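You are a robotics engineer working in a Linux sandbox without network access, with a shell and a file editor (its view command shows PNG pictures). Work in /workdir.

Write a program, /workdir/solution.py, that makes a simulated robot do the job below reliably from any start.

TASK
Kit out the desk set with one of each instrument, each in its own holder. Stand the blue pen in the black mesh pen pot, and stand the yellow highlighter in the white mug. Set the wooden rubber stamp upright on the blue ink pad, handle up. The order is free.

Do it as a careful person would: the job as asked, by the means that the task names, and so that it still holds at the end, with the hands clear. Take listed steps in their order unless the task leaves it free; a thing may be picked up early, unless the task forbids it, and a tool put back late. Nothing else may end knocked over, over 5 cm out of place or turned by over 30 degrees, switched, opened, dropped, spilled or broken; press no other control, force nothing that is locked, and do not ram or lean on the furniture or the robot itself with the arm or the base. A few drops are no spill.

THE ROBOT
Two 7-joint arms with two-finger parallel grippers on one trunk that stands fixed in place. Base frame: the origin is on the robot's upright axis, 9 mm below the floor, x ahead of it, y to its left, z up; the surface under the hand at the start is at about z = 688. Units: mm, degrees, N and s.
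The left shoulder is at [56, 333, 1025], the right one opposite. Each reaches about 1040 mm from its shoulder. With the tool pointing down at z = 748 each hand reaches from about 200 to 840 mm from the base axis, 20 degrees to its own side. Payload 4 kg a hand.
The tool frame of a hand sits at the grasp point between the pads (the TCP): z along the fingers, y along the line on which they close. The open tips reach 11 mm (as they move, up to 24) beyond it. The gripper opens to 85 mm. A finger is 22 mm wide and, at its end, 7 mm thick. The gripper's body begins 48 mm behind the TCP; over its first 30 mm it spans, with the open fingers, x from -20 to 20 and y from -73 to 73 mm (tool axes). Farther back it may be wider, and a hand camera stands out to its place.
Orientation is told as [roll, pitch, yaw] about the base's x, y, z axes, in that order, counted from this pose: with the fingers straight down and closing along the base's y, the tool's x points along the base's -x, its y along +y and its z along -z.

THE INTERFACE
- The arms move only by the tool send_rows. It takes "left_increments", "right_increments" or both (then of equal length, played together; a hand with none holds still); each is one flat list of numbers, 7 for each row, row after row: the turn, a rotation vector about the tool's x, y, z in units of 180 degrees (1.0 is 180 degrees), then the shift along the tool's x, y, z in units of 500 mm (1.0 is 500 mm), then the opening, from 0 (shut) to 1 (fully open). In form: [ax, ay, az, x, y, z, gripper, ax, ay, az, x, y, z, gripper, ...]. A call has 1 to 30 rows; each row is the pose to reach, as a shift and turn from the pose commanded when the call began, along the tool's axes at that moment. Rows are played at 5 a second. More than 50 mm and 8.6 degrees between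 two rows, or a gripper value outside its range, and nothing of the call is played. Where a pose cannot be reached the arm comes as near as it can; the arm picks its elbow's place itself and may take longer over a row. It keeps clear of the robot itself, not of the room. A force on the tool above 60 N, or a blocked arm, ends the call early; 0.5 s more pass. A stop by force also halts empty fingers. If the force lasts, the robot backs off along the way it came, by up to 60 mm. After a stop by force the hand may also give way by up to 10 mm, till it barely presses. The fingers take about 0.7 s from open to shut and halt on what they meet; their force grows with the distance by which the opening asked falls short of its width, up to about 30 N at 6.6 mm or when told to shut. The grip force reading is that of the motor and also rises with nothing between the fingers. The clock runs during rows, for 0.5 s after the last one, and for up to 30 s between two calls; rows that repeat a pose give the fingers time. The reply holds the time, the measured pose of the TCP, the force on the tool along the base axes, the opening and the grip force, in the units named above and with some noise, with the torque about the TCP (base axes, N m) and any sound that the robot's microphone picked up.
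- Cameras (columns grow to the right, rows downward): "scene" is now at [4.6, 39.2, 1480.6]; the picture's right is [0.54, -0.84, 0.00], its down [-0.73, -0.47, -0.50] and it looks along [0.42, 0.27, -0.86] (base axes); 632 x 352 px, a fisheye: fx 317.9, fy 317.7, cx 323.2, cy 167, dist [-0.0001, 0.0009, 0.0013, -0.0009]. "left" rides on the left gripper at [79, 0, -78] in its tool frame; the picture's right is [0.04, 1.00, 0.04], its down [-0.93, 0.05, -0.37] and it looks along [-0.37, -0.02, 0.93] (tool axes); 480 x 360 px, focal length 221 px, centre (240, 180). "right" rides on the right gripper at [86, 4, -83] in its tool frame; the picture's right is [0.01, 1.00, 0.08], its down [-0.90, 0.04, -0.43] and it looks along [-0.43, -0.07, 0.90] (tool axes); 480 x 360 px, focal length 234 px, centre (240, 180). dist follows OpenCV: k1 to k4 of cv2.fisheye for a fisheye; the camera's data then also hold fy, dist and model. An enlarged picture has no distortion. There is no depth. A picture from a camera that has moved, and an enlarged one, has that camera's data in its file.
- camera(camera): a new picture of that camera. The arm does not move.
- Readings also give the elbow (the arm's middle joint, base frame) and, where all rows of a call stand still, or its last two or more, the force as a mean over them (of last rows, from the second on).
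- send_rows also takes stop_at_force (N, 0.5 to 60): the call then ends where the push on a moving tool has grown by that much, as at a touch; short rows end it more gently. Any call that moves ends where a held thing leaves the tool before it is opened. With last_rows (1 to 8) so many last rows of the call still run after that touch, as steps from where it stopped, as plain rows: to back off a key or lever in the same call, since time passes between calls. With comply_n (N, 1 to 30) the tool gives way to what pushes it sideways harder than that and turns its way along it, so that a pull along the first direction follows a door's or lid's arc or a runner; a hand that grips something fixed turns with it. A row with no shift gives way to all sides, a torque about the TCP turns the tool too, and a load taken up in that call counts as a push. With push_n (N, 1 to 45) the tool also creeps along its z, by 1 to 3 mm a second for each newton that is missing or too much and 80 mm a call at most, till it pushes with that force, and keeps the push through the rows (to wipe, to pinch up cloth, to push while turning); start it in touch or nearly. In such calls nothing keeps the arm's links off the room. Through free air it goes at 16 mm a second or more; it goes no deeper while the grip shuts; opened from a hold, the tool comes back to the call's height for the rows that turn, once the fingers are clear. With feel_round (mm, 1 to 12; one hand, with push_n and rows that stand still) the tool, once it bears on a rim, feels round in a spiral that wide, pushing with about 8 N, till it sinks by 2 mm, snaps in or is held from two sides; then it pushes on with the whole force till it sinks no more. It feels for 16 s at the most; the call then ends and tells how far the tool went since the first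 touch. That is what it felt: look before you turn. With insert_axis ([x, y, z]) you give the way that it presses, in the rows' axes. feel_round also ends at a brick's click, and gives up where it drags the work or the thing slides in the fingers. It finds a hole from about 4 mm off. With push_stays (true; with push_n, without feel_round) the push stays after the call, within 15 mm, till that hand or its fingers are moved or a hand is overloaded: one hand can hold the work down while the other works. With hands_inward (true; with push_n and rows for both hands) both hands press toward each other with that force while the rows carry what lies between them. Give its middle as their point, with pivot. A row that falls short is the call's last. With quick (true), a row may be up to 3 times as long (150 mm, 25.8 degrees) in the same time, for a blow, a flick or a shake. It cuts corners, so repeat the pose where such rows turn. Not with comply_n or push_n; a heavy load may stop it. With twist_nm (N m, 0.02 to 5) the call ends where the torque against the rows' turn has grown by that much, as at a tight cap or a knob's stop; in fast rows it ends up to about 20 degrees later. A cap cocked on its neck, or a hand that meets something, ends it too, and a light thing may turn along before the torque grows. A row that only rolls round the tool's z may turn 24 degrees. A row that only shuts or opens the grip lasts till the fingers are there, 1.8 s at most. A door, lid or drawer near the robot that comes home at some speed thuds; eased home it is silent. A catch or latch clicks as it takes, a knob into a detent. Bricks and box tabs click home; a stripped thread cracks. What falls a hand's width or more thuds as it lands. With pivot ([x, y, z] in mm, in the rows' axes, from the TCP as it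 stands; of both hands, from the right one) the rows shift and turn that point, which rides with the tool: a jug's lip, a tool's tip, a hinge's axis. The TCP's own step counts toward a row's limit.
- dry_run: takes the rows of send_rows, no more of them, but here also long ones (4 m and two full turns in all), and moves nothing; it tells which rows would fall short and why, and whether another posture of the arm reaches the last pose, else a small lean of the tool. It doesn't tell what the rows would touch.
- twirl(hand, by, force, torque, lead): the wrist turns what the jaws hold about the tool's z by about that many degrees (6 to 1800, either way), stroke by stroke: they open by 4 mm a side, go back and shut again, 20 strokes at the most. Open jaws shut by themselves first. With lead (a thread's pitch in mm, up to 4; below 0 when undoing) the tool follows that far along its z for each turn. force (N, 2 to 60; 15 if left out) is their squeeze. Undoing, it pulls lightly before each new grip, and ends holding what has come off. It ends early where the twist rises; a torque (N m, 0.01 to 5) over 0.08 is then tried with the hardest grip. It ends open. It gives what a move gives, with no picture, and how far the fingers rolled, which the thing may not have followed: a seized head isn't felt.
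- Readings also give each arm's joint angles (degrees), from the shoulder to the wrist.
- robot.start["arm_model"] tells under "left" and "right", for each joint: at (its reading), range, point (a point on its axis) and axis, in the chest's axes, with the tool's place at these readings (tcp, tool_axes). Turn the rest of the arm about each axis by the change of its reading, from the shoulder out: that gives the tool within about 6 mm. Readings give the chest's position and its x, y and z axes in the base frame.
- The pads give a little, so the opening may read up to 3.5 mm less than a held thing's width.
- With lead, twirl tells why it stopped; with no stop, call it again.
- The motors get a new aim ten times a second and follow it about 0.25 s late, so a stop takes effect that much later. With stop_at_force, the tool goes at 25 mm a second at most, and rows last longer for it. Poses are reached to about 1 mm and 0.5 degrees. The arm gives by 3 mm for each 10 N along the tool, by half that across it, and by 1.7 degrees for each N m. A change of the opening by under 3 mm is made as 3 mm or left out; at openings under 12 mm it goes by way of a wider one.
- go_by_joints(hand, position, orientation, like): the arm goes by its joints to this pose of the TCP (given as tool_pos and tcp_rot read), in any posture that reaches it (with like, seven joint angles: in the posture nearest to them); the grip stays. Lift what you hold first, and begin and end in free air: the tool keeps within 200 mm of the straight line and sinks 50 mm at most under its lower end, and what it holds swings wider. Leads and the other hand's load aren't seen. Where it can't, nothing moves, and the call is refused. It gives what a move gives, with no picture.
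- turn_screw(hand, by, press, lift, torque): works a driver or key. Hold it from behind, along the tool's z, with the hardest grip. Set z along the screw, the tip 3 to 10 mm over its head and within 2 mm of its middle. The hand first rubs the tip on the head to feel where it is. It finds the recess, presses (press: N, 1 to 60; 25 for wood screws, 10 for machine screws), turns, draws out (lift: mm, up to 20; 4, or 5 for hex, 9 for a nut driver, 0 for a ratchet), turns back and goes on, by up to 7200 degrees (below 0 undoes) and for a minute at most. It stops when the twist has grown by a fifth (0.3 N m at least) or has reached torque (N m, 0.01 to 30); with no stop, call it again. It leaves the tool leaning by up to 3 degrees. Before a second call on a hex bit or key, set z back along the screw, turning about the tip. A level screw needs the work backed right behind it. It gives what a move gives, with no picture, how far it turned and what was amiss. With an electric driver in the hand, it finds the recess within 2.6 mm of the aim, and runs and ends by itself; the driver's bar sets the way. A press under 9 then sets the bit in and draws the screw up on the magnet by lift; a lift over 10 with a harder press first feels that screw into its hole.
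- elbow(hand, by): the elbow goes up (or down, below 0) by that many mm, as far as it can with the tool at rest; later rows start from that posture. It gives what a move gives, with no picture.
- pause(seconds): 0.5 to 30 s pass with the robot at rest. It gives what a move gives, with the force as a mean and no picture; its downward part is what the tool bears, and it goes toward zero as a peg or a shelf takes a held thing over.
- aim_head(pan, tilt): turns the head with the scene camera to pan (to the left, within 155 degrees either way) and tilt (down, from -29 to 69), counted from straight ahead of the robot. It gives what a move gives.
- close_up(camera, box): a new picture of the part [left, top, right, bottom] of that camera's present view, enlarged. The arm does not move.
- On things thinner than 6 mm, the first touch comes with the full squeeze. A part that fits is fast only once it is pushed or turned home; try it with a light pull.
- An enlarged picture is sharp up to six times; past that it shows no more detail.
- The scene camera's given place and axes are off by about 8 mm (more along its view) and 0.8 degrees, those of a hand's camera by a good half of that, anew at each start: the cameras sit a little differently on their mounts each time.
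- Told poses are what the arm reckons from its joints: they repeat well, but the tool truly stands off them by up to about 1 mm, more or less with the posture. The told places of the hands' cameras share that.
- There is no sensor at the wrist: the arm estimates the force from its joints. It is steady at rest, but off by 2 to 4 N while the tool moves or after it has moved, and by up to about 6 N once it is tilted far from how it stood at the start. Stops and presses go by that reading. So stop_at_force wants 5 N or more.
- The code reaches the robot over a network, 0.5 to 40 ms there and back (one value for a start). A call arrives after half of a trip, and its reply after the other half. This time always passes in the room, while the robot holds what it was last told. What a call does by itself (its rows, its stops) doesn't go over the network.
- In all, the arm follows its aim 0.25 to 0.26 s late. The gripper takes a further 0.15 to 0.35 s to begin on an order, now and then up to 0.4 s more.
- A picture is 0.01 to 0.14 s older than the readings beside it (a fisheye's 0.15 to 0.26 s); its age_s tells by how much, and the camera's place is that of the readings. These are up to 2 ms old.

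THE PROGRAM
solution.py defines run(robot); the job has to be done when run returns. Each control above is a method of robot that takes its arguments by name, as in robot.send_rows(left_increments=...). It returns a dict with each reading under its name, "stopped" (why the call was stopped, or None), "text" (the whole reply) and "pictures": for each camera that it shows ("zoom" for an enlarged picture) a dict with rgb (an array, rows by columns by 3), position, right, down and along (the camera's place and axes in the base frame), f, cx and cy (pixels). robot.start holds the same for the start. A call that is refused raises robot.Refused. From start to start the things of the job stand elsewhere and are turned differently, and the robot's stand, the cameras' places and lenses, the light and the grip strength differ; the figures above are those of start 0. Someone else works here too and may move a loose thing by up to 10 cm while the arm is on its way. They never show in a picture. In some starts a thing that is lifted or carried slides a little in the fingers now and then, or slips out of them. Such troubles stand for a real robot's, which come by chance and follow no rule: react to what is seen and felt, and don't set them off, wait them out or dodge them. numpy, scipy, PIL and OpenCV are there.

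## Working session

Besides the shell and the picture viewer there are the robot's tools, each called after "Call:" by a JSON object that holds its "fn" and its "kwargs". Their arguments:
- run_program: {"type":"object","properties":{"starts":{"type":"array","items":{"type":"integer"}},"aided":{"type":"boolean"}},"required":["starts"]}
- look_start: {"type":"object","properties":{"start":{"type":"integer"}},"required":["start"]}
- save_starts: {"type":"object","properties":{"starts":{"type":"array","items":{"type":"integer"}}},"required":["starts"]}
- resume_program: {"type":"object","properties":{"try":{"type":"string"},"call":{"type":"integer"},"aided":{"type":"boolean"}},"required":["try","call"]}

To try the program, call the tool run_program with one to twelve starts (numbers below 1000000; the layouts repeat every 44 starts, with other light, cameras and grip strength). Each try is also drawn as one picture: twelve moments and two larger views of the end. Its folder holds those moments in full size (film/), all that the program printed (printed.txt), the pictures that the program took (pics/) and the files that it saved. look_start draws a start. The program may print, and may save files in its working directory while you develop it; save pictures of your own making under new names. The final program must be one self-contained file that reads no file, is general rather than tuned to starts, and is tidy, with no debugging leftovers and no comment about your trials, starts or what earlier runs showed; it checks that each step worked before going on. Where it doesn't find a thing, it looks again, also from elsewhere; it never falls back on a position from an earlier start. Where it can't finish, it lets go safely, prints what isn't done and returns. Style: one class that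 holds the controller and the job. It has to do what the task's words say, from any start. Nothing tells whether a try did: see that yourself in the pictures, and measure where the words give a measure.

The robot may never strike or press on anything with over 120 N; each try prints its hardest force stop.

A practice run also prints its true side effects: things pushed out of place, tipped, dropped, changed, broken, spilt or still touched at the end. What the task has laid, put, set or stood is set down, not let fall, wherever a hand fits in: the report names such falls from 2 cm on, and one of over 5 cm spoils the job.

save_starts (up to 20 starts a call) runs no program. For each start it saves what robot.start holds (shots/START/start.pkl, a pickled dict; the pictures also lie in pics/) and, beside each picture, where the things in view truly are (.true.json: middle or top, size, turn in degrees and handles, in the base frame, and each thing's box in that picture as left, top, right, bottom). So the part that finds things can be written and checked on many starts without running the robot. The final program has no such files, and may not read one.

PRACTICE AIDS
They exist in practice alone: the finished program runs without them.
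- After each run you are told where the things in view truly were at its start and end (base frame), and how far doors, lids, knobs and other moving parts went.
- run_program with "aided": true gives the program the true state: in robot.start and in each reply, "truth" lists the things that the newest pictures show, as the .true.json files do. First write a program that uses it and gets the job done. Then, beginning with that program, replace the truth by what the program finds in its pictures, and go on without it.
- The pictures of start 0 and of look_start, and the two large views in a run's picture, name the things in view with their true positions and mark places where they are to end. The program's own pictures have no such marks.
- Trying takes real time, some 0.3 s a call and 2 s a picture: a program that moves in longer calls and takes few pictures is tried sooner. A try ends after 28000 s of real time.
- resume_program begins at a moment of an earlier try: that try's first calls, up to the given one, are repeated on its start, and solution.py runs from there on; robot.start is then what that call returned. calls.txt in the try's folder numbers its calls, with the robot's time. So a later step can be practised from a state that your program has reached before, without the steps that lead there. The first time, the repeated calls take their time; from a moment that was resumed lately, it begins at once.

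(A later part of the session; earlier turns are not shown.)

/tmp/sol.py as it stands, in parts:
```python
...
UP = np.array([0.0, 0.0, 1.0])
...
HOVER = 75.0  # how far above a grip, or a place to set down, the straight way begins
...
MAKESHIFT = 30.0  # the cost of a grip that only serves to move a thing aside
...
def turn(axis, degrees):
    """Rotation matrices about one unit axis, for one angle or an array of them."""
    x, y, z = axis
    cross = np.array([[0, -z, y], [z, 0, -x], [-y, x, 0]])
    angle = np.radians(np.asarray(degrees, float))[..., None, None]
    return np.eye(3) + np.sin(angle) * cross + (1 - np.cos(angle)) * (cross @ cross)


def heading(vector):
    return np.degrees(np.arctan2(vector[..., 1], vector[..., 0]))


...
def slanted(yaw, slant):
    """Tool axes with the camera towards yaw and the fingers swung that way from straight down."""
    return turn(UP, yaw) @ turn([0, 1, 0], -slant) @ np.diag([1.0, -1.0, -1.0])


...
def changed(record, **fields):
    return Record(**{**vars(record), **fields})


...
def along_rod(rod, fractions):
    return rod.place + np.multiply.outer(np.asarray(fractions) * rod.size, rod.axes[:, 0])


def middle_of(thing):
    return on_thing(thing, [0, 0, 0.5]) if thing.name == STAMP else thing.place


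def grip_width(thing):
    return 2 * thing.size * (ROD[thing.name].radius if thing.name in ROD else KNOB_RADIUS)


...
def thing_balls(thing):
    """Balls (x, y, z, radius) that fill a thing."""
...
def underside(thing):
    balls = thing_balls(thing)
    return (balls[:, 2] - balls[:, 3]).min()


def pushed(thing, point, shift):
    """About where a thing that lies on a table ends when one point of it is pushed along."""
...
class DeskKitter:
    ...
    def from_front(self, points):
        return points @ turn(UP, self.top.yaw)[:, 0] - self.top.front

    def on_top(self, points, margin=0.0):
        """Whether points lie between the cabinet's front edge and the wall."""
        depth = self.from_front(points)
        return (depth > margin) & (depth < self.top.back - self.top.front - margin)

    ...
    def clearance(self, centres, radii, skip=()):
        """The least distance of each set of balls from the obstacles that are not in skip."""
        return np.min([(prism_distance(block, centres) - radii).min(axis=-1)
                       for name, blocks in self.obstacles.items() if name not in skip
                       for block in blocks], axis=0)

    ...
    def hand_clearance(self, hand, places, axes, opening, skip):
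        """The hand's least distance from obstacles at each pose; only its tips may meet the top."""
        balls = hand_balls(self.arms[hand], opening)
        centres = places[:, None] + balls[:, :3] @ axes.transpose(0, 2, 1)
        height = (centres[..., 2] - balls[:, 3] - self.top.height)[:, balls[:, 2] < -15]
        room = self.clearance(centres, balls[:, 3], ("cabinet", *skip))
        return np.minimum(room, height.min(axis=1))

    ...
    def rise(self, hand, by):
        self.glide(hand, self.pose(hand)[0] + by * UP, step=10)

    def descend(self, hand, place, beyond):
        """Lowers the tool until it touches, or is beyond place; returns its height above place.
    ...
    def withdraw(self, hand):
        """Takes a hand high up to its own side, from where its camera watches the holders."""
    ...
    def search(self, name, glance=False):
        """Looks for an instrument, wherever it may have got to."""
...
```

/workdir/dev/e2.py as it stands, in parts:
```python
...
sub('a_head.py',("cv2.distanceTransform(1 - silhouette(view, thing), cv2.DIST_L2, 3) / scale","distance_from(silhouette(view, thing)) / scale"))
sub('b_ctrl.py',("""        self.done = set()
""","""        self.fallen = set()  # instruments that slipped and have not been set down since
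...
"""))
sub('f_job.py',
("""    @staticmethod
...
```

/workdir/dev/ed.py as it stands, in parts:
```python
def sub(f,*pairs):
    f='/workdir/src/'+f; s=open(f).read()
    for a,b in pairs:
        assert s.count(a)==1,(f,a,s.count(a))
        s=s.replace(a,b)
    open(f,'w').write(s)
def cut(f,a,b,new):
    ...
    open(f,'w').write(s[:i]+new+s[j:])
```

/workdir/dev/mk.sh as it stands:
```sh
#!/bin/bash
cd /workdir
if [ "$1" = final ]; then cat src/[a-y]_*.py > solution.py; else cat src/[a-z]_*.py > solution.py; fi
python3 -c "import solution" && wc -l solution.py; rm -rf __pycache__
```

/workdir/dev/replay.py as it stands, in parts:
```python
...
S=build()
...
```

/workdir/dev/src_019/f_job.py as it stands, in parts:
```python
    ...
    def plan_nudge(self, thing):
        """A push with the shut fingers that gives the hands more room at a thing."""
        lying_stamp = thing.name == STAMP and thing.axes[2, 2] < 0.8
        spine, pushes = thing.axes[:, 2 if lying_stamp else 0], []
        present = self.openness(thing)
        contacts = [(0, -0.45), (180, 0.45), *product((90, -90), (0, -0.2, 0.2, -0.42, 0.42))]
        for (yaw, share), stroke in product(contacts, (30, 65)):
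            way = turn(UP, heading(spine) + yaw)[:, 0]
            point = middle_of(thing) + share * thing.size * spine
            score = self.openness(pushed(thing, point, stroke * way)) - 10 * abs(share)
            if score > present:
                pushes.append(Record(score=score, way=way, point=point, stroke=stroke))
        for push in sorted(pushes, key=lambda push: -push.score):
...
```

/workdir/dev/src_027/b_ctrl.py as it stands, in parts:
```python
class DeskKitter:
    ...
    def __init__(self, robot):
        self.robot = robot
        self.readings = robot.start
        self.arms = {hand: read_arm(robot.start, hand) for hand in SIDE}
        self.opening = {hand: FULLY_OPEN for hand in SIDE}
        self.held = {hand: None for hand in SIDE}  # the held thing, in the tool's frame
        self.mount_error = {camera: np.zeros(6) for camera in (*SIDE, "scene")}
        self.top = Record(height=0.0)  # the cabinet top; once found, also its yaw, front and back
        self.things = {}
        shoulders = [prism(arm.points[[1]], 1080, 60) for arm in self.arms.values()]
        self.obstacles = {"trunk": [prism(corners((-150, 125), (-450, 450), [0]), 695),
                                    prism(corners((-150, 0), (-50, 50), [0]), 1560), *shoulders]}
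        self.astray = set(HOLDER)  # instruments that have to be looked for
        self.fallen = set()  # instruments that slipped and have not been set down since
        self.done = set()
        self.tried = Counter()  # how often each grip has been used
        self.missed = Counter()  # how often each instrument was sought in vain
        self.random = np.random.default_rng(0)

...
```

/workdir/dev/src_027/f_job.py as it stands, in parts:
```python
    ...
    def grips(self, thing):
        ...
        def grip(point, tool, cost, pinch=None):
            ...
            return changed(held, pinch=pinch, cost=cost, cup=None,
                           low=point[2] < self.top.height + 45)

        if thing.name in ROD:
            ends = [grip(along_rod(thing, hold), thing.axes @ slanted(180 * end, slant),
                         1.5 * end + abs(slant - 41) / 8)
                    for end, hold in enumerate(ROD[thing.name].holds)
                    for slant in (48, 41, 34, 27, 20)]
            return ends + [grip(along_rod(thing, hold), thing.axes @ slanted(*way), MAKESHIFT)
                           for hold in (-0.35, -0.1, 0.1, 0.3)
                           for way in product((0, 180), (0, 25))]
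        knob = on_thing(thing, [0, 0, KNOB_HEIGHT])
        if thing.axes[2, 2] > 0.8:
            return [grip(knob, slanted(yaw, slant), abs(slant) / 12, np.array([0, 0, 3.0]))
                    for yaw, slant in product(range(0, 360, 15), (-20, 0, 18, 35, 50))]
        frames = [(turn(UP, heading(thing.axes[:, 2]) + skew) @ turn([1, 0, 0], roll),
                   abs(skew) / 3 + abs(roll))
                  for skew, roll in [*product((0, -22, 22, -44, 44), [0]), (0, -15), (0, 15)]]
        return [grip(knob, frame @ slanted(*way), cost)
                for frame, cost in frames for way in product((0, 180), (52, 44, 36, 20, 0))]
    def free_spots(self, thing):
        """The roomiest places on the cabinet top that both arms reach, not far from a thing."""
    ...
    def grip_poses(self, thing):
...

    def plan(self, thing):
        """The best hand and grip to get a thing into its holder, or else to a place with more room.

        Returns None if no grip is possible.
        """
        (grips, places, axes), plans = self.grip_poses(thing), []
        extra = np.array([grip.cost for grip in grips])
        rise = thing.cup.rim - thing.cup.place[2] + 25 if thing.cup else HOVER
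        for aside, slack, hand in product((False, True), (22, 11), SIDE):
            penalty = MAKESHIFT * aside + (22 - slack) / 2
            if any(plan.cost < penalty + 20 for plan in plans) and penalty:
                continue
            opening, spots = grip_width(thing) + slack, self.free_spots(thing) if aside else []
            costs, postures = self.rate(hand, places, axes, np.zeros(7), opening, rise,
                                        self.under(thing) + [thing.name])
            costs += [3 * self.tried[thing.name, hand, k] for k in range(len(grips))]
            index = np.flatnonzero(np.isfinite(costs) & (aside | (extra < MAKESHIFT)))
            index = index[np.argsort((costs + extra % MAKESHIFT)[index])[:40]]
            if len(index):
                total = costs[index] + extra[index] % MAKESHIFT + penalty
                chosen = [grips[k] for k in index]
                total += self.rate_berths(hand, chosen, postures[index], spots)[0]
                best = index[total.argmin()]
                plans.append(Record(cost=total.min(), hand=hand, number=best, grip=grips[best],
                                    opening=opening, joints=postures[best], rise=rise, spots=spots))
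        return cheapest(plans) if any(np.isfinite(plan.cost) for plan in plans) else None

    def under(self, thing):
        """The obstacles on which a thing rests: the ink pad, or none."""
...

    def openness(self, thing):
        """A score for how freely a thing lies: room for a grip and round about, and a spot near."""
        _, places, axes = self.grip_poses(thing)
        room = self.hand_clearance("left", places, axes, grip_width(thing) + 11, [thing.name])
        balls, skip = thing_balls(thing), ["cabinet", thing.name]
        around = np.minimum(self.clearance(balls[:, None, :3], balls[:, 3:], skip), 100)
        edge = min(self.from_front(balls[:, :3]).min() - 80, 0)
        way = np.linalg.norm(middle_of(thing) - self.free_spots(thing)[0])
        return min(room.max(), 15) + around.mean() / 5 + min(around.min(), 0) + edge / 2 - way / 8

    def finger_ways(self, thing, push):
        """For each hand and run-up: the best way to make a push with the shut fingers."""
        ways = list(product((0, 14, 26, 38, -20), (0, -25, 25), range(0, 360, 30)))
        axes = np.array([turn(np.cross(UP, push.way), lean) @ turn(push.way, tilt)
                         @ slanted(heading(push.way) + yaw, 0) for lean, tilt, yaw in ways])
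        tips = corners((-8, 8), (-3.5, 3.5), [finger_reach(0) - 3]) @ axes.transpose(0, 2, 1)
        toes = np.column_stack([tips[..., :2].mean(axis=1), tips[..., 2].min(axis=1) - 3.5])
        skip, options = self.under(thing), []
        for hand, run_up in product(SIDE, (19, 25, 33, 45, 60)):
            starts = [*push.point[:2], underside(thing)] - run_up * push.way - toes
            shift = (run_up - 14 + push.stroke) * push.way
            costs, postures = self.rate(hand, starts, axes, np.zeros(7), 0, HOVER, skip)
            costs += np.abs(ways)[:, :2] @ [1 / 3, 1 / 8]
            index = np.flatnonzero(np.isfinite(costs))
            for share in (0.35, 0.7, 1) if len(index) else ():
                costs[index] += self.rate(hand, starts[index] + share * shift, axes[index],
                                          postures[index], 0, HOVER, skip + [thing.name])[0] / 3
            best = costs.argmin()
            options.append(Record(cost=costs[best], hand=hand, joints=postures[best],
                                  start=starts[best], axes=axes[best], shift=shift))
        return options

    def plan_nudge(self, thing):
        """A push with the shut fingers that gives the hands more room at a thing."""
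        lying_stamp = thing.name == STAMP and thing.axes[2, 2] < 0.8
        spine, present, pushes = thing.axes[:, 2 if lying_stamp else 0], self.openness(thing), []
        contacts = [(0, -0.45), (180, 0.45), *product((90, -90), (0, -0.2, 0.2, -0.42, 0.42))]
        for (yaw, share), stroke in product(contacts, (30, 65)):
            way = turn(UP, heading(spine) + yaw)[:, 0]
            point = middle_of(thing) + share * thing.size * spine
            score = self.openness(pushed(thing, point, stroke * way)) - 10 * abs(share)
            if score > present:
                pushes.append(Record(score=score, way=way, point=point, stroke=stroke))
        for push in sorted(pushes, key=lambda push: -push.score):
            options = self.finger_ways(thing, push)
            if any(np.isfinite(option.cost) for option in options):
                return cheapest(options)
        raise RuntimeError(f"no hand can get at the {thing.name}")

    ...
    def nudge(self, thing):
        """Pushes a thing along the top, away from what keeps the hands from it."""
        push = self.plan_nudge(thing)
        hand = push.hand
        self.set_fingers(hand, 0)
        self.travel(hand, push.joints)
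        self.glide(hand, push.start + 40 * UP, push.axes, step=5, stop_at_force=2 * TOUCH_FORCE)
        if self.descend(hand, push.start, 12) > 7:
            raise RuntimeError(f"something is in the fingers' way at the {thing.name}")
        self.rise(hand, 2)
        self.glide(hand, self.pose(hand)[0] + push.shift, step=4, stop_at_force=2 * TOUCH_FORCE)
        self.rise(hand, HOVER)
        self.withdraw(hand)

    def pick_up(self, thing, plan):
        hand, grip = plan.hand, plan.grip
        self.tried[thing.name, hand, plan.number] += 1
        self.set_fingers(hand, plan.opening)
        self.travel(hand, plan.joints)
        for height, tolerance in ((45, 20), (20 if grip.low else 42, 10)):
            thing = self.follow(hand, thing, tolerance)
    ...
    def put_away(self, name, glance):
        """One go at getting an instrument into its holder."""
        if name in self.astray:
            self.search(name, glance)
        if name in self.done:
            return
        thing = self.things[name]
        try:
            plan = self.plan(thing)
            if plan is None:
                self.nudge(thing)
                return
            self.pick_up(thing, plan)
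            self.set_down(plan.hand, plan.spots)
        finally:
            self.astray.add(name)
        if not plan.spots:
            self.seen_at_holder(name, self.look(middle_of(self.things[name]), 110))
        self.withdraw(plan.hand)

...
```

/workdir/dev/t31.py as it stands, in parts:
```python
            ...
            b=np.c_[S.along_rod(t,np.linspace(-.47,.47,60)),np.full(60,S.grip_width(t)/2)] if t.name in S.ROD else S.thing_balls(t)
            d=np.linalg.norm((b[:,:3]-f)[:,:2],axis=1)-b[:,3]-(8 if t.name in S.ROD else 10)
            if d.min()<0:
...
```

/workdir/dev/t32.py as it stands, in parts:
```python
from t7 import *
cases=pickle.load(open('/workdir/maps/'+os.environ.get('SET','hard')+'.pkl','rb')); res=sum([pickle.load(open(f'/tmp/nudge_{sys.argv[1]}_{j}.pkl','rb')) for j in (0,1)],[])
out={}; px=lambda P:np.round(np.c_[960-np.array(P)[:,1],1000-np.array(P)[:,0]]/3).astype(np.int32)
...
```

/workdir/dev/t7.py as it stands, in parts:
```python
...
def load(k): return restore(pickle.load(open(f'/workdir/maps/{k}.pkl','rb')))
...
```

```bash
cd /workdir/dev && python3 - <<'E'
from ed import *
sub('f_job.py',
('''            return ends + [grip(along_rod(thing, hold), thing.axes @ slanted(*way), MAKESHIFT)
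                           for hold in (-0.35, -0.1, 0.1, 0.3)
                           for way in product((0, 180), (0, 25))]
''','''            # The hand may roll sideways as far as both finger tips still get below the rod's axis.
            most = np.degrees((width / 2 - 3) / (width / 2 + 18))
            ways = product((-0.35, -0.1, 0.1, 0.3), (0, 180),
                           ((0, 0), (25, 0), (0, -most), (0, most)))
            return ends + [grip(along_rod(thing, hold),
                                thing.axes @ turn([1, 0, 0], roll) @ slanted(yaw, slant),
                                MAKESHIFT + 8 * bool(roll))
                           for hold, yaw, (slant, roll) in ways]
'''))
cut('f_job.py','    def openness(','    def finger_ways(','''    def leeway(self, thing):
        """How far each part of a thing is from the obstacles round it."""
        balls = thing_balls(thing)
        return self.clearance(balls[:, None, :3], balls[:, 3:], ["cabinet", thing.name])

    def openness(self, thing):
        """A score for how freely a thing lies: room for a grip and round about, and a spot near."""
        _, places, axes = self.grip_poses(thing)
        room = self.hand_clearance("left", places, axes, grip_width(thing) + 11, [thing.name]).max()
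        way = np.linalg.norm(middle_of(thing) - self.free_spots(thing)[0])
        return 4 * np.clip(room, 0, 15) + np.minimum(self.leeway(thing), 100).mean() / 5 - way / 8

    def prospect(self, thing, point, way, lengths):
        """The best that comes of pushing a point of a thing on along a way, and after what length.

        The way ends where the thing would meet something or get too near the cabinet's edge.
        """
        inset, best = min(self.from_front(middle_of(thing)), 90), (-np.inf, 0)
        tightest = min(self.leeway(thing).min(), 0) - 2
        for length in lengths:
            moved = pushed(thing, point, length * way)
            loss = max(inset - self.from_front(middle_of(moved)), 0)
            if self.leeway(moved).min() < tightest or loss > max(inset - 45, 5):
                break
            best = max(best, (self.openness(moved) - loss / 2 - length / 12, length))
        return best

''')
sub('f_job.py',
('''            costs += np.abs(ways)[:, :2] @ [1 / 3, 1 / 8]
''','''            costs += np.abs(ways)[:, :2] @ [1 / 3, 1 / 8]
            costs[~self.on_top(starts + toes, 12)] = np.inf
'''),
('''            options.append(Record(cost=costs[best], hand=hand, joints=postures[best],
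                                  start=starts[best], axes=axes[best], shift=shift))
''','''            options.append(changed(push, cost=costs[best], hand=hand, joints=postures[best],
                                   start=starts[best], axes=axes[best], shift=shift))
'''),
('''        for (yaw, share), stroke in product(contacts, (30, 65)):
            way = turn(UP, heading(spine) + yaw)[:, 0]
            point = middle_of(thing) + share * thing.size * spine
            score = self.openness(pushed(thing, point, stroke * way)) - 10 * abs(share)
            if score > present:
                pushes.append(Record(score=score, way=way, point=point, stroke=stroke))
''','''        for yaw, share in contacts:
            way = turn(UP, heading(spine) + yaw)[:, 0]
            point, key = middle_of(thing) + share * thing.size * spine, (thing.name, yaw, share)
            straight = yaw % 180 == 0 or share == 0
            for lengths in ([30], range(65, 266 if straight else 66, 40)):
                score = self.prospect(thing, point, way, lengths)
                if score > present:
                    score -= 10 * abs(share) + 20 * self.tried[key]
                    pushes.append(Record(score=score, way=way, point=point, stroke=lengths[0],
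                                         key=key))
'''),
('''        """The best that comes of pushing a point of a thing on along a way, and after what length.
''','''        """The best score that comes of pushing a point of a thing by one of the lengths.
'''),
("90), (-np.inf, 0)","90), -np.inf"),
("best = max(best, (self.openness(moved) - loss / 2 - length / 12, length))","best = max(best, self.openness(moved) - loss / 2 - length / 12)"),
('''        """Pushes a thing along the top, away from what keeps the hands from it."""
        push = self.plan_nudge(thing)
''','''        """Pushes a thing along the top, away from what keeps the hands from it."""
        self.astray.add(thing.name)
        push = self.plan_nudge(thing)
'''),
('''        if self.descend(hand, push.start, 12) > 7:
            raise RuntimeError(f"something is in the fingers' way at the {thing.name}")
''','''        self.tried[push.key] += 1
        if abs(self.descend(hand, push.start, 12)) > 8:
            raise RuntimeError(f"the fingers do not meet the top beside the {thing.name}")
'''),
('''        self.rise(hand, HOVER)
        self.withdraw(hand)

    def pick_up''','''        self.rise(hand, HOVER)
        self.withdraw(hand)
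        self.search(thing.name, glance=True)
        moved = cdist(thing_balls(self.things[thing.name]), thing_balls(thing)).min(axis=1).max()
        if moved < 5:
            raise RuntimeError(f"the push did not move the {thing.name}")
        self.tried[push.key] -= 1

    def pick_up'''),
('''        try:
            plan = self.plan(thing)
            if plan is None:
                self.nudge(thing)
                return
            self.pick_up''','''        plan = self.plan(thing)
        if plan is None:
            self.nudge(thing)
            return
        try:
            self.pick_up'''))
sub('b_ctrl.py',("# how often each grip has been used","# how often each grip has been used, and each push has failed"))
E
export OMP_NUM_THREADS=1 OPENBLAS_NUM_THREADS=1; python3 t7.py 39; (python3 t31.py new 0 > /tmp/n0.txt 2>&1 & python3 t31.py new 1 > /tmp/n1.txt 2>&1; wait); cat /tmp/n0.txt /tmp/n1.txt | awk '{print $3,$4,$5}' | sort | uniq -c; python3 t32.py new
```

```text
39 sta r 20  0.6s 1.5s 677,95,136 679,82,126 622,-50,203 608,-175,210 591,-263,158 586,-252,154
39 hig l 72 ASIDE 0.9s 1.0s 395,-313,102 407,-275,120 473,-197,174 504,-41,166 524,97,118 584,101,102
39 pen r 23  1.5s 1.2s 363,165,101 454,-15,220 484,-91,275 490,-128,262
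     18 highlighter top none
     19 highlighter top ok
     11 pen top none
     19 pen top ok
      5 pen tray none
      8 stamp top none
      4 stamp top ok
      1 stamp tray none
```

View /tmp/n.png

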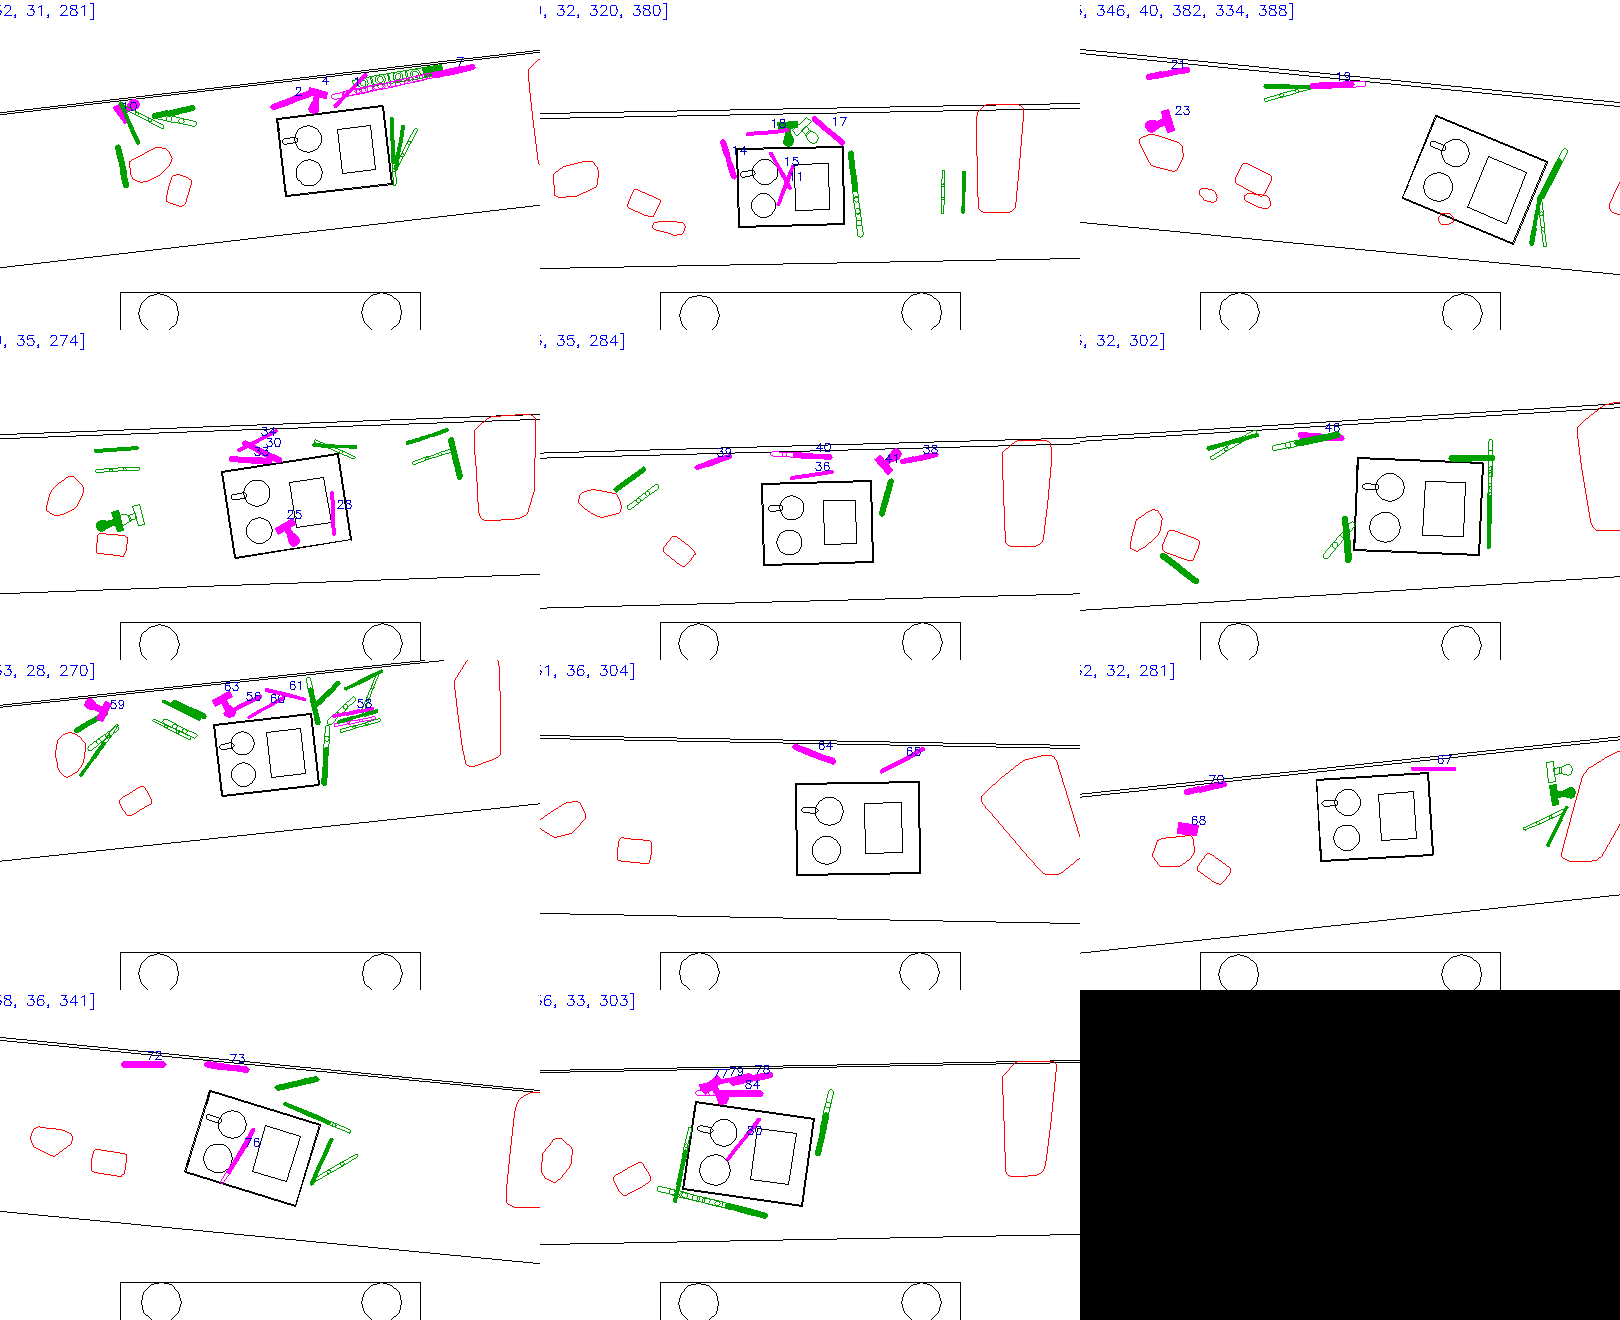

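```bash
join <(cat /tmp/o?.txt | sort -k1,1) <(cat /tmp/n?.txt | sort -k1,1) | awk '$5!=$11 || $12>1' ; cat /tmp/n?.txt | grep -E "^(0|16|44|52|83) "
```

```text
0 39 pen top none 0 13s 39 pen top ok 1 4s
14 0 highlighter top ok 1 3s 0 highlighter top none 0 2s
16 0 highlighter top none 1 10s 0 highlighter top ok 2 11s
38 7 highlighter top ok 2 6s 7 highlighter top none 0 2s
44 9 pen top none 0 14s 9 pen top ok 3 16s
51 12 highlighter top none 0 6s 12 highlighter top ok 1 8s
52 12 highlighter top none 0 8s 12 highlighter top ok 1 6s
58 12 pen top ok 1 6s 12 pen top none 1 6s
7 39 highlighter top none 5 19s 39 highlighter top none 5 19s
75 22 highlighter top none 0 2s 22 highlighter top ok 0 0s
8 39 stamp top ok 4 13s 39 stamp top ok 4 11s
83 24 highlighter top offedge 0 4s 24 highlighter top ok 3 11s
0 39 pen top ok 1 4s
16 0 highlighter top ok 2 11s
44 9 pen top ok 3 16s
52 12 highlighter top ok 1 6s
83 24 highlighter top ok 3 11s
```

```bash
cd /workdir/dev && python3 - <<'E'
from ed import *
cut('f_job.py','    def prospect(','    def finger_ways(','''    def prospects(self, thing, point, way, lengths):
        """Yields a score for each length by which a push at a point leaves a thing lying freer.

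        The way ends where the thing meets something or gets too near the cabinet's edge.
        """
        present, inset = self.openness(thing), min(self.from_front(middle_of(thing)), 90)
        for length in lengths:
            moved = pushed(thing, point, length * way)
            loss = max(inset - self.from_front(middle_of(moved)), 0)
            if loss > max(inset - 45, 5):
                return
            jam = max(min(self.leeway(thing).min(), 0) - self.leeway(moved).min(), 0)
            gain = self.openness(moved) - present - loss / 2 - jam
            if gain > 0:
                yield gain - length / 12
            if jam > 2:
                return

''')
sub('f_job.py',
('''        spine, present, pushes = thing.axes[:, 2 if lying_stamp else 0], self.openness(thing), []
''','''        spine, pushes = thing.axes[:, 2 if lying_stamp else 0], []
'''),
('''                score = self.prospect(thing, point, way, lengths)
                if score > present:
                    score -= 10 * abs(share) + 20 * self.tried[key]
''','''                scores = list(self.prospects(thing, point, way, lengths))
                if scores:
                    score = max(scores) - 10 * abs(share) - 20 * self.tried[key]
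'''))
E
cat > t34.py <<'E'
# rods that lie along the tray's outside
from t7 import *
rng=np.random.default_rng(6); cases=[]
for k in (39,0,3,5,7,9,12,17,20,22,24):
    K=load(k); base={n:K.things[n] for n in S.HOLDER}; T=K.things['tray']
    for n in S.HOLDER: K.obstacles.pop(n)
    cnt=0
    while cnt<6:
        n=('highlighter','pen')[cnt%3==2]; w=S.grip_width(base[n]); gap=0.6 if cnt<3 else rng.uniform(0,35)
        a=rng.choice([0,90,180,270]); R=T.axes@S.turn(S.UP,a); out=R[:,0]
        if out[0]>0.7: continue
        h=T.size*np.array([.5,S.TRAY_WIDTH/2])[::1 if a%180==0 else -1]
        p=T.place+out*(h[0]+w/2+gap)+R[:,1]*rng.uniform(-1,1)*(h[1]-40); p[2]=K.top.height+w/2
        t=S.changed(base[n],place=p,axes=R@S.turn(S.UP,rng.choice([90,270])+rng.normal()*gap/5)); b=S.thing_balls(t)
        if not K.on_top(b[:,:3],5).all() or K.clearance(b[:,:3],b[:,3],['cabinet'])<0: continue
        cnt+=1; cases.append((k,t,False))
pickle.dump(cases,open('/workdir/maps/side.pkl','wb'))
E
export OMP_NUM_THREADS=1 OPENBLAS_NUM_THREADS=1; python3 t34.py; export SET=side; (python3 t31.py side 0 > /tmp/s0.txt 2>&1 & python3 t31.py side 1 > /tmp/s1.txt 2>&1; wait); cat /tmp/s0.txt /tmp/s1.txt | awk '{print $3,($1%6<3?"flush":"gap"),$5}' | sort | uniq -c; python3 t32.py side
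```

```text
      3 highlighter flush none
     19 highlighter flush ok
      1 highlighter gap loop
      1 highlighter gap none
     20 highlighter gap ok
      3 pen flush none
      8 pen flush ok
      2 pen gap none
      9 pen gap ok
```

View /tmp/n.png

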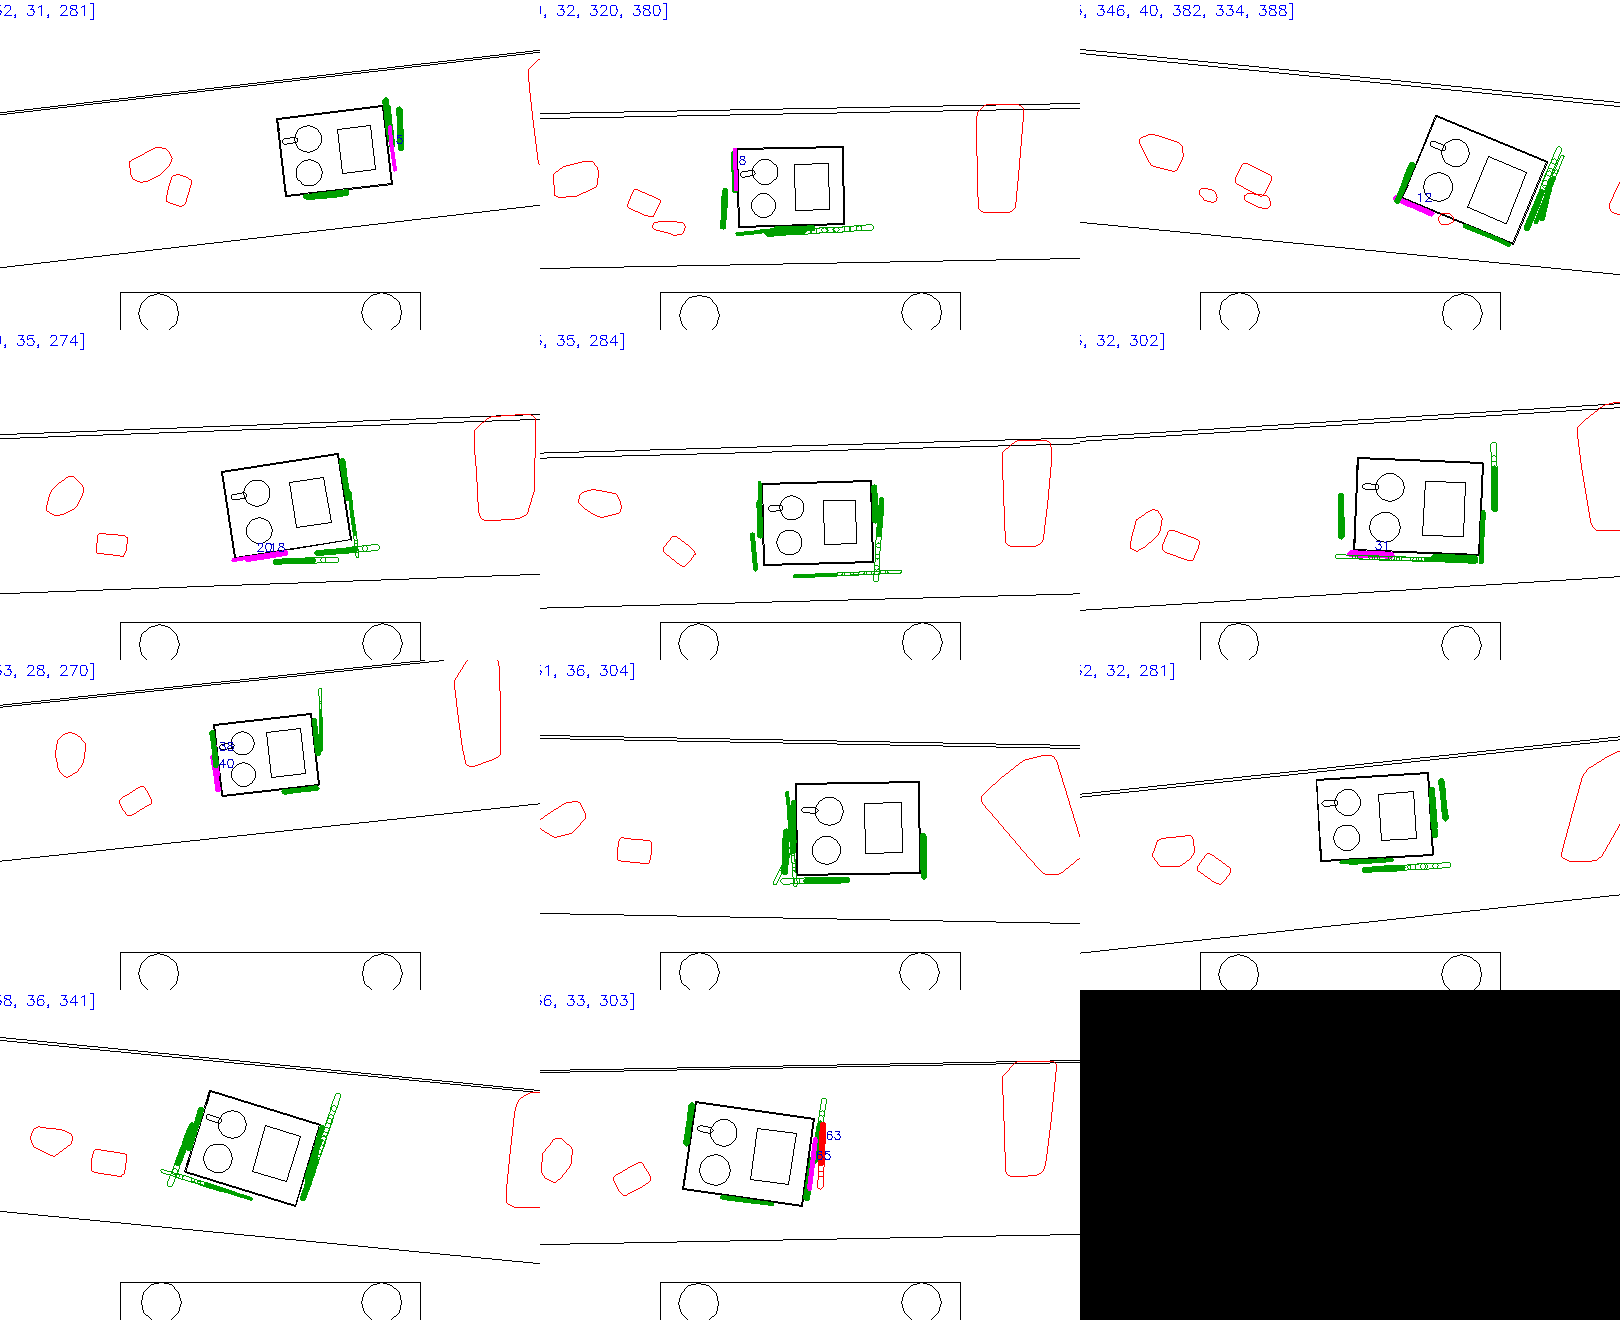

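```bash
cd /workdir/dev && cat /tmp/s0.txt /tmp/s1.txt | awk '$1%6<3 && $5=="ok"{print $6}' | sort | uniq -c; python3 - <<'E'
from ed import *
sub('f_job.py',
('''    def plan(self, thing):
''','''    def grip_room(self, thing):
        """For each grip on a thing: the hand's least room while its fingers shut."""
        (_, places, axes), skip = self.grip_poses(thing), self.under(thing) + [thing.name]
        return np.min([self.hand_clearance("left", places, axes, grip_width(thing) + slack, skip)
                       for slack in (11, 0)], axis=0)

    def plan(self, thing):
'''),
('''        extra = np.array([grip.cost for grip in grips])
''','''        extra, cramped = np.array([grip.cost for grip in grips]), self.grip_room(thing) < 1
'''),
('''            index = np.flatnonzero(np.isfinite(costs) & (aside | (extra < MAKESHIFT)))
''','''            index = np.flatnonzero(np.isfinite(costs) & ~cramped & (aside | (extra < MAKESHIFT)))
'''),
('''        _, places, axes = self.grip_poses(thing)
        room = self.hand_clearance("left", places, axes, grip_width(thing) + 11, [thing.name]).max()
        way = np.linalg.norm(middle_of(thing) - self.free_spots(thing)[0])
        return 4 * np.clip(room, 0, 15) + np.minimum(self.leeway(thing), 100).mean() / 5 - way / 8
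''','''        room = np.clip(self.grip_room(thing).max(), 0, 15)
        way = np.linalg.norm(middle_of(thing) - self.free_spots(thing)[0])
        return 4 * room + np.minimum(self.leeway(thing), 100).mean() / 5 - way / 8
'''))
E
export OMP_NUM_THREADS=1 OPENBLAS_NUM_THREADS=1 SET=side; (timeout 560 python3 t31.py side 0 > /tmp/s0.txt 2>&1 & timeout 560 python3 t31.py side 1 > /tmp/s1.txt 2>&1; wait); cat /tmp/s0.txt /tmp/s1.txt | awk '{print $3,($1%6<3?"flush":"gap"),$5}' | sort | uniq -c; sed -n '/def finger_ways/,/def plan_nudge/p' ../src/f_job.py
```

```text
     27 0
     22 highlighter flush none
      1 highlighter gap loop
      3 highlighter gap none
     18 highlighter gap ok
     11 pen flush none
      4 pen gap none
      7 pen gap ok
    def finger_ways(self, thing, push):
        """For each hand and run-up: the best way to make a push with the shut fingers."""
        ways = list(product((0, 14, 26, 38, -20), (0, -25, 25), range(0, 360, 30)))
        axes = np.array([turn(np.cross(UP, push.way), lean) @ turn(push.way, tilt)
                         @ slanted(heading(push.way) + yaw, 0) for lean, tilt, yaw in ways])
        tips = corners((-8, 8), (-3.5, 3.5), [finger_reach(0) - 3]) @ axes.transpose(0, 2, 1)
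        toes = np.column_stack([tips[..., :2].mean(axis=1), tips[..., 2].min(axis=1) - 3.5])
        skip, options = self.under(thing), []
        for hand, run_up in product(SIDE, (19, 25, 33, 45, 60)):
            starts = [*push.point[:2], underside(thing)] - run_up * push.way - toes
            shift = (run_up - 14 + push.stroke) * push.way
            costs, postures = self.rate(hand, starts, axes, np.zeros(7), 0, HOVER, skip)
            costs += np.abs(ways)[:, :2] @ [1 / 3, 1 / 8]
            costs[~self.on_top(starts + toes, 12)] = np.inf
            index = np.flatnonzero(np.isfinite(costs))
            for share in (0.35, 0.7, 1) if len(index) else ():
                costs[index] += self.rate(hand, starts[index] + share * shift, axes[index],
                                          postures[index], 0, HOVER, skip + [thing.name])[0] / 3
            best = costs.argmin()
            options.append(changed(push, cost=costs[best], hand=hand, joints=postures[best],
                                   start=starts[best], axes=axes[best], shift=shift))
        return options

    def plan_nudge(self, thing):
```

```bash
cd /workdir/dev && python3 - <<'E'
from ed import *
sub('f_job.py',
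('''        """For each hand and run-up: the best way to make a push with the shut fingers."""
        ways = list(product((0, 14, 26, 38, -20), (0, -25, 25), range(0, 360, 30)))
        axes = np.array([turn(np.cross(UP, push.way), lean) @ turn(push.way, tilt)
                         @ slanted(heading(push.way) + yaw, 0) for lean, tilt, yaw in ways])
''','''        """For each hand and run-up: the best way to make a push with the shut fingers.

        Along a wall they tilt away from it and keep to the side of the point that they push.
        """
        stances = [(0, 0), (25, 0), (-25, 0), (12, 7), (-12, -7), (12, 12), (-12, -12)]
        ways = np.array([(lean, *stance, yaw) for lean, stance, yaw
                         in product((0, 14, 26, 38, -20), stances, range(0, 360, 30))])
        across = np.cross(UP, push.way)
        axes = np.array([turn(across, lean) @ turn(push.way, tilt)
                         @ slanted(heading(push.way) + yaw, 0) for lean, tilt, _, yaw in ways])
'''),
('''            starts = [*push.point[:2], underside(thing)] - run_up * push.way - toes
            shift = (run_up - 14 + push.stroke) * push.way
''','''            spots = [*push.point[:2], underside(thing)] - run_up * push.way - ways[:, [2]] * across
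            starts, shift = spots - toes, (run_up - 14 + push.stroke) * push.way
'''),
('''            costs += np.abs(ways)[:, :2] @ [1 / 3, 1 / 8]
            costs[~self.on_top(starts + toes, 12)] = np.inf
''','''            costs += np.abs(ways) @ [1 / 3, 1 / 8, 1, 0]
            costs[~self.on_top(spots, 12)] = np.inf
'''))
E
sed -i 's/(8 if t.name in S.ROD else 10)/(10.5 if t.name in S.ROD else 10)/' t31.py
export OMP_NUM_THREADS=1 OPENBLAS_NUM_THREADS=1 SET=side; (python3 t31.py side 0 > /tmp/s0.txt 2>&1 & python3 t31.py side 1 > /tmp/s1.txt 2>&1; wait); cat /tmp/s0.txt /tmp/s1.txt | awk '{print $3,($1%6<3?"flush":"gap"),$5}' | sort | uniq -c; cat /tmp/s?.txt | grep -v " ok "; python3 t32.py side
```

```text
     22 highlighter flush ok
     22 highlighter gap ok
      2 pen flush loop
      1 pen flush none
      8 pen flush ok
     11 pen gap ok
14 3 pen top none 0 7s
38 12 pen top loop 6 48s
44 17 pen top loop 6 56s
```

```bash
cd /workdir && dev/mk.sh && awk 'length>100' src/[a-y]_*.py
```

```text
2039 solution.py
```

Call:
{"fn": "run_program", "kwargs": {"starts": [39,83,127,43], "aided": true}}

```text
start 39: the program ran to its end; ended at 383 s after 371 calls; force stops 0; side effects: none; picture: runs/030_start39/film.png
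truly, at the start (base frame, mm): pen middle [356.0, 223.0, 694.0], turned 99.0 degrees; pen pot middle [482.0, -115.0, 741.0], turned 97.0 degrees; highlighter middle [397.0, -302.0, 698.0], turned 95.0 degrees; mug middle [583.0, -94.0, 741.0], turned 97.0 degrees; rubber stamp middle [676.0, 97.0, 726.0], turned -107.0 degrees; ink pad top [586.0, -253.0, 706.0], turned 97.0 degrees; surface cleaner trigger middle [490.0, 379.0, 900.0], turned to -0.0 degrees (shut 0.0, open 20.0); surface cleaner middle [510.0, 351.0, 816.0], turned -54.0 degrees; ink pad middle [555.0, -257.0, 700.0], turned 97.0 degrees; out tray middle [547.0, -192.0, 720.0], turned -173.0 degrees; sponge middle [431.0, 275.0, 705.0]
truly, at the end (base frame, mm): pen middle [497.0, -134.0, 764.0], turned 132.0 degrees; pen pot middle [482.0, -115.0, 741.0], turned 97.0 degrees; highlighter middle [595.0, -129.0, 761.0], turned -54.0 degrees; mug middle [583.0, -94.0, 741.0], turned 97.0 degrees; rubber stamp middle [587.0, -253.0, 742.0], turned 97.0 degrees; ink pad top [586.0, -253.0, 706.0], turned 97.0 degrees
truly, parts that move: surface cleaner trigger turns from 0 (shut) to 20 (open) degrees: -0 at the start, -0 to -0 on the way, -0 at the end; middle stationery cupboard door turns from 0 (shut) to 108 (open) degrees: 0 at the start, 0 to 0 on the way, 0 at the end; left stationery cupboard door turns from 0 (shut) to 108 (open) degrees: 0 at the start, 0 to 0 on the way, 0 at the end
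{'the highlighter has slipped from the fingers': 1}

start 83: the program ran to its end; ended at 404 s after 387 calls; force stops 0; side effects: none; picture: runs/030_start83/film.png
truly, at the start (base frame, mm): pen middle [356.0, 223.0, 694.0], turned 99.0 degrees; pen pot middle [482.0, -115.0, 741.0], turned 97.0 degrees; highlighter middle [397.0, -302.0, 698.0], turned 95.0 degrees; mug middle [583.0, -94.0, 741.0], turned 97.0 degrees; rubber stamp middle [676.0, 97.0, 726.0], turned -107.0 degrees; ink pad top [586.0, -253.0, 706.0], turned 97.0 degrees; surface cleaner trigger middle [490.0, 379.0, 900.0], turned to -0.0 degrees (shut 0.0, open 20.0); surface cleaner middle [510.0, 352.0, 816.0], turned -54.0 degrees; sponge middle [431.0, 275.0, 705.0]; out tray middle [547.0, -192.0, 720.0], turned -173.0 degrees; ink pad middle [555.0, -257.0, 700.0], turned 97.0 degrees
truly, at the end (base frame, mm): pen middle [496.0, -136.0, 764.0], turned 123.0 degrees; pen pot middle [482.0, -115.0, 741.0], turned 97.0 degrees; highlighter middle [602.0, -123.0, 762.0], turned -30.0 degrees; mug middle [583.0, -94.0, 741.0], turned 97.0 degrees; rubber stamp middle [587.0, -250.0, 742.0], turned 94.0 degrees; ink pad top [586.0, -253.0, 706.0], turned 97.0 degrees
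truly, parts that move: surface cleaner trigger turns from 0 (shut) to 20 (open) degrees: -0 at the start, -0 to -0 on the way, -0 at the end; middle stationery cupboard door turns from 0 (shut) to 108 (open) degrees: 0 at the start, 0 to 0 on the way, 0 at the end; left stationery cupboard door turns from 0 (shut) to 108 (open) degrees: 0 at the start, 0 to 0 on the way, 0 at the end

start 127: the program ran to its end; ended at 721 s after 633 calls; force stops 0; side effects: none; picture: runs/030_start127/film.png
truly, at the start (base frame, mm): pen middle [356.0, 223.0, 694.0], turned 99.0 degrees; pen pot middle [482.0, -115.0, 741.0], turned 97.0 degrees; highlighter middle [397.0, -302.0, 698.0], turned 95.0 degrees; mug middle [583.0, -94.0, 741.0], turned 97.0 degrees; rubber stamp middle [676.0, 97.0, 726.0], turned -107.0 degrees; ink pad top [586.0, -253.0, 706.0], turned 97.0 degrees; surface cleaner trigger middle [490.0, 379.0, 900.0], turned to -0.0 degrees (shut 0.0, open 20.0); ink pad middle [555.0, -257.0, 700.0], turned 97.0 degrees; out tray middle [547.0, -192.0, 720.0], turned -173.0 degrees; surface cleaner middle [510.0, 352.0, 816.0], turned -54.0 degrees; sponge middle [431.0, 275.0, 705.0]
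truly, at the end (base frame, mm): pen middle [498.0, -135.0, 764.0], turned 111.0 degrees; pen pot middle [484.0, -117.0, 741.0], turned 95.0 degrees; highlighter middle [579.0, -93.0, 762.0], turned 107.0 degrees; mug middle [583.0, -94.0, 741.0], turned 97.0 degrees; rubber stamp middle [568.0, -234.0, 742.0], turned 110.0 degrees; ink pad top [570.0, -234.0, 706.0], turned 109.0 degrees; surface cleaner trigger middle [490.0, 379.0, 900.0], turned to -0.0 degrees (shut 0.0, open 20.0)
truly, parts that move: surface cleaner trigger turns from 0 (shut) to 20 (open) degrees: -0 at the start, -0 to -0 on the way, -0 at the end; middle stationery cupboard door turns from 0 (shut) to 108 (open) degrees: 0 at the start, 0 to 0 on the way, 0 at the end; right stationery cupboard door turns from 0 (shut) to 108 (open) degrees: 0 at the start, 0 to 0 on the way, 0 at the end; left stationery cupboard door turns from 0 (shut) to 108 (open) degrees: 0 at the start, 0 to 0 on the way, 0 at the end
{'the stamp is no longer where it was': 1, 'the highlighter is no longer where it was': 1, 'the highlighter has slipped from the fingers': 2}

start 43: the program ran to its end; ended at 429 s after 395 calls; force stops 0; side effects: none; picture: runs/030_start43/film.png
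truly, at the start (base frame, mm): pen middle [657.0, 280.0, 693.0], turned 171.0 degrees; pen pot middle [552.0, -5.0, 739.0], turned 87.0 degrees; highlighter middle [450.0, -367.0, 697.0], turned -124.0 degrees; mug middle [658.0, -2.0, 741.0], turned 87.0 degrees; rubber stamp middle [760.0, 219.0, 726.0], turned 151.0 degrees; ink pad top [636.0, -164.0, 706.0], turned 87.0 degrees; sponge middle [574.0, 381.0, 704.0]; ink pad middle [602.0, -163.0, 700.0], turned 87.0 degrees; out tray middle [605.0, -95.0, 720.0], turned 177.0 degrees; surface cleaner trigger middle [657.0, 558.0, 902.0], turned to -0.0 degrees (shut 0.0, open 20.0)
truly, at the end (base frame, mm): pen middle [546.0, -28.0, 763.0], turned -106.0 degrees; pen pot middle [552.0, -5.0, 739.0], turned 87.0 degrees; highlighter middle [662.0, -1.0, 761.0], turned 77.0 degrees; mug middle [658.0, -2.0, 741.0], turned 87.0 degrees; rubber stamp middle [634.0, -166.0, 743.0], turned 88.0 degrees; ink pad top [636.0, -164.0, 706.0], turned 87.0 degrees
truly, parts that move: surface cleaner trigger turns from 0 (shut) to 20 (open) degrees: -0 at the start, -0 to -0 on the way, -0 at the end; right stationery cupboard door turns from 0 (shut) to 108 (open) degrees: 0 at the start, 0 to 0 on the way, 0 at the end; left stationery cupboard door turns from 0 (shut) to 108 (open) degrees: 0 at the start, 0 to 0 on the way, 0 at the end
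{'there is no clear way for the arm': 1}
```

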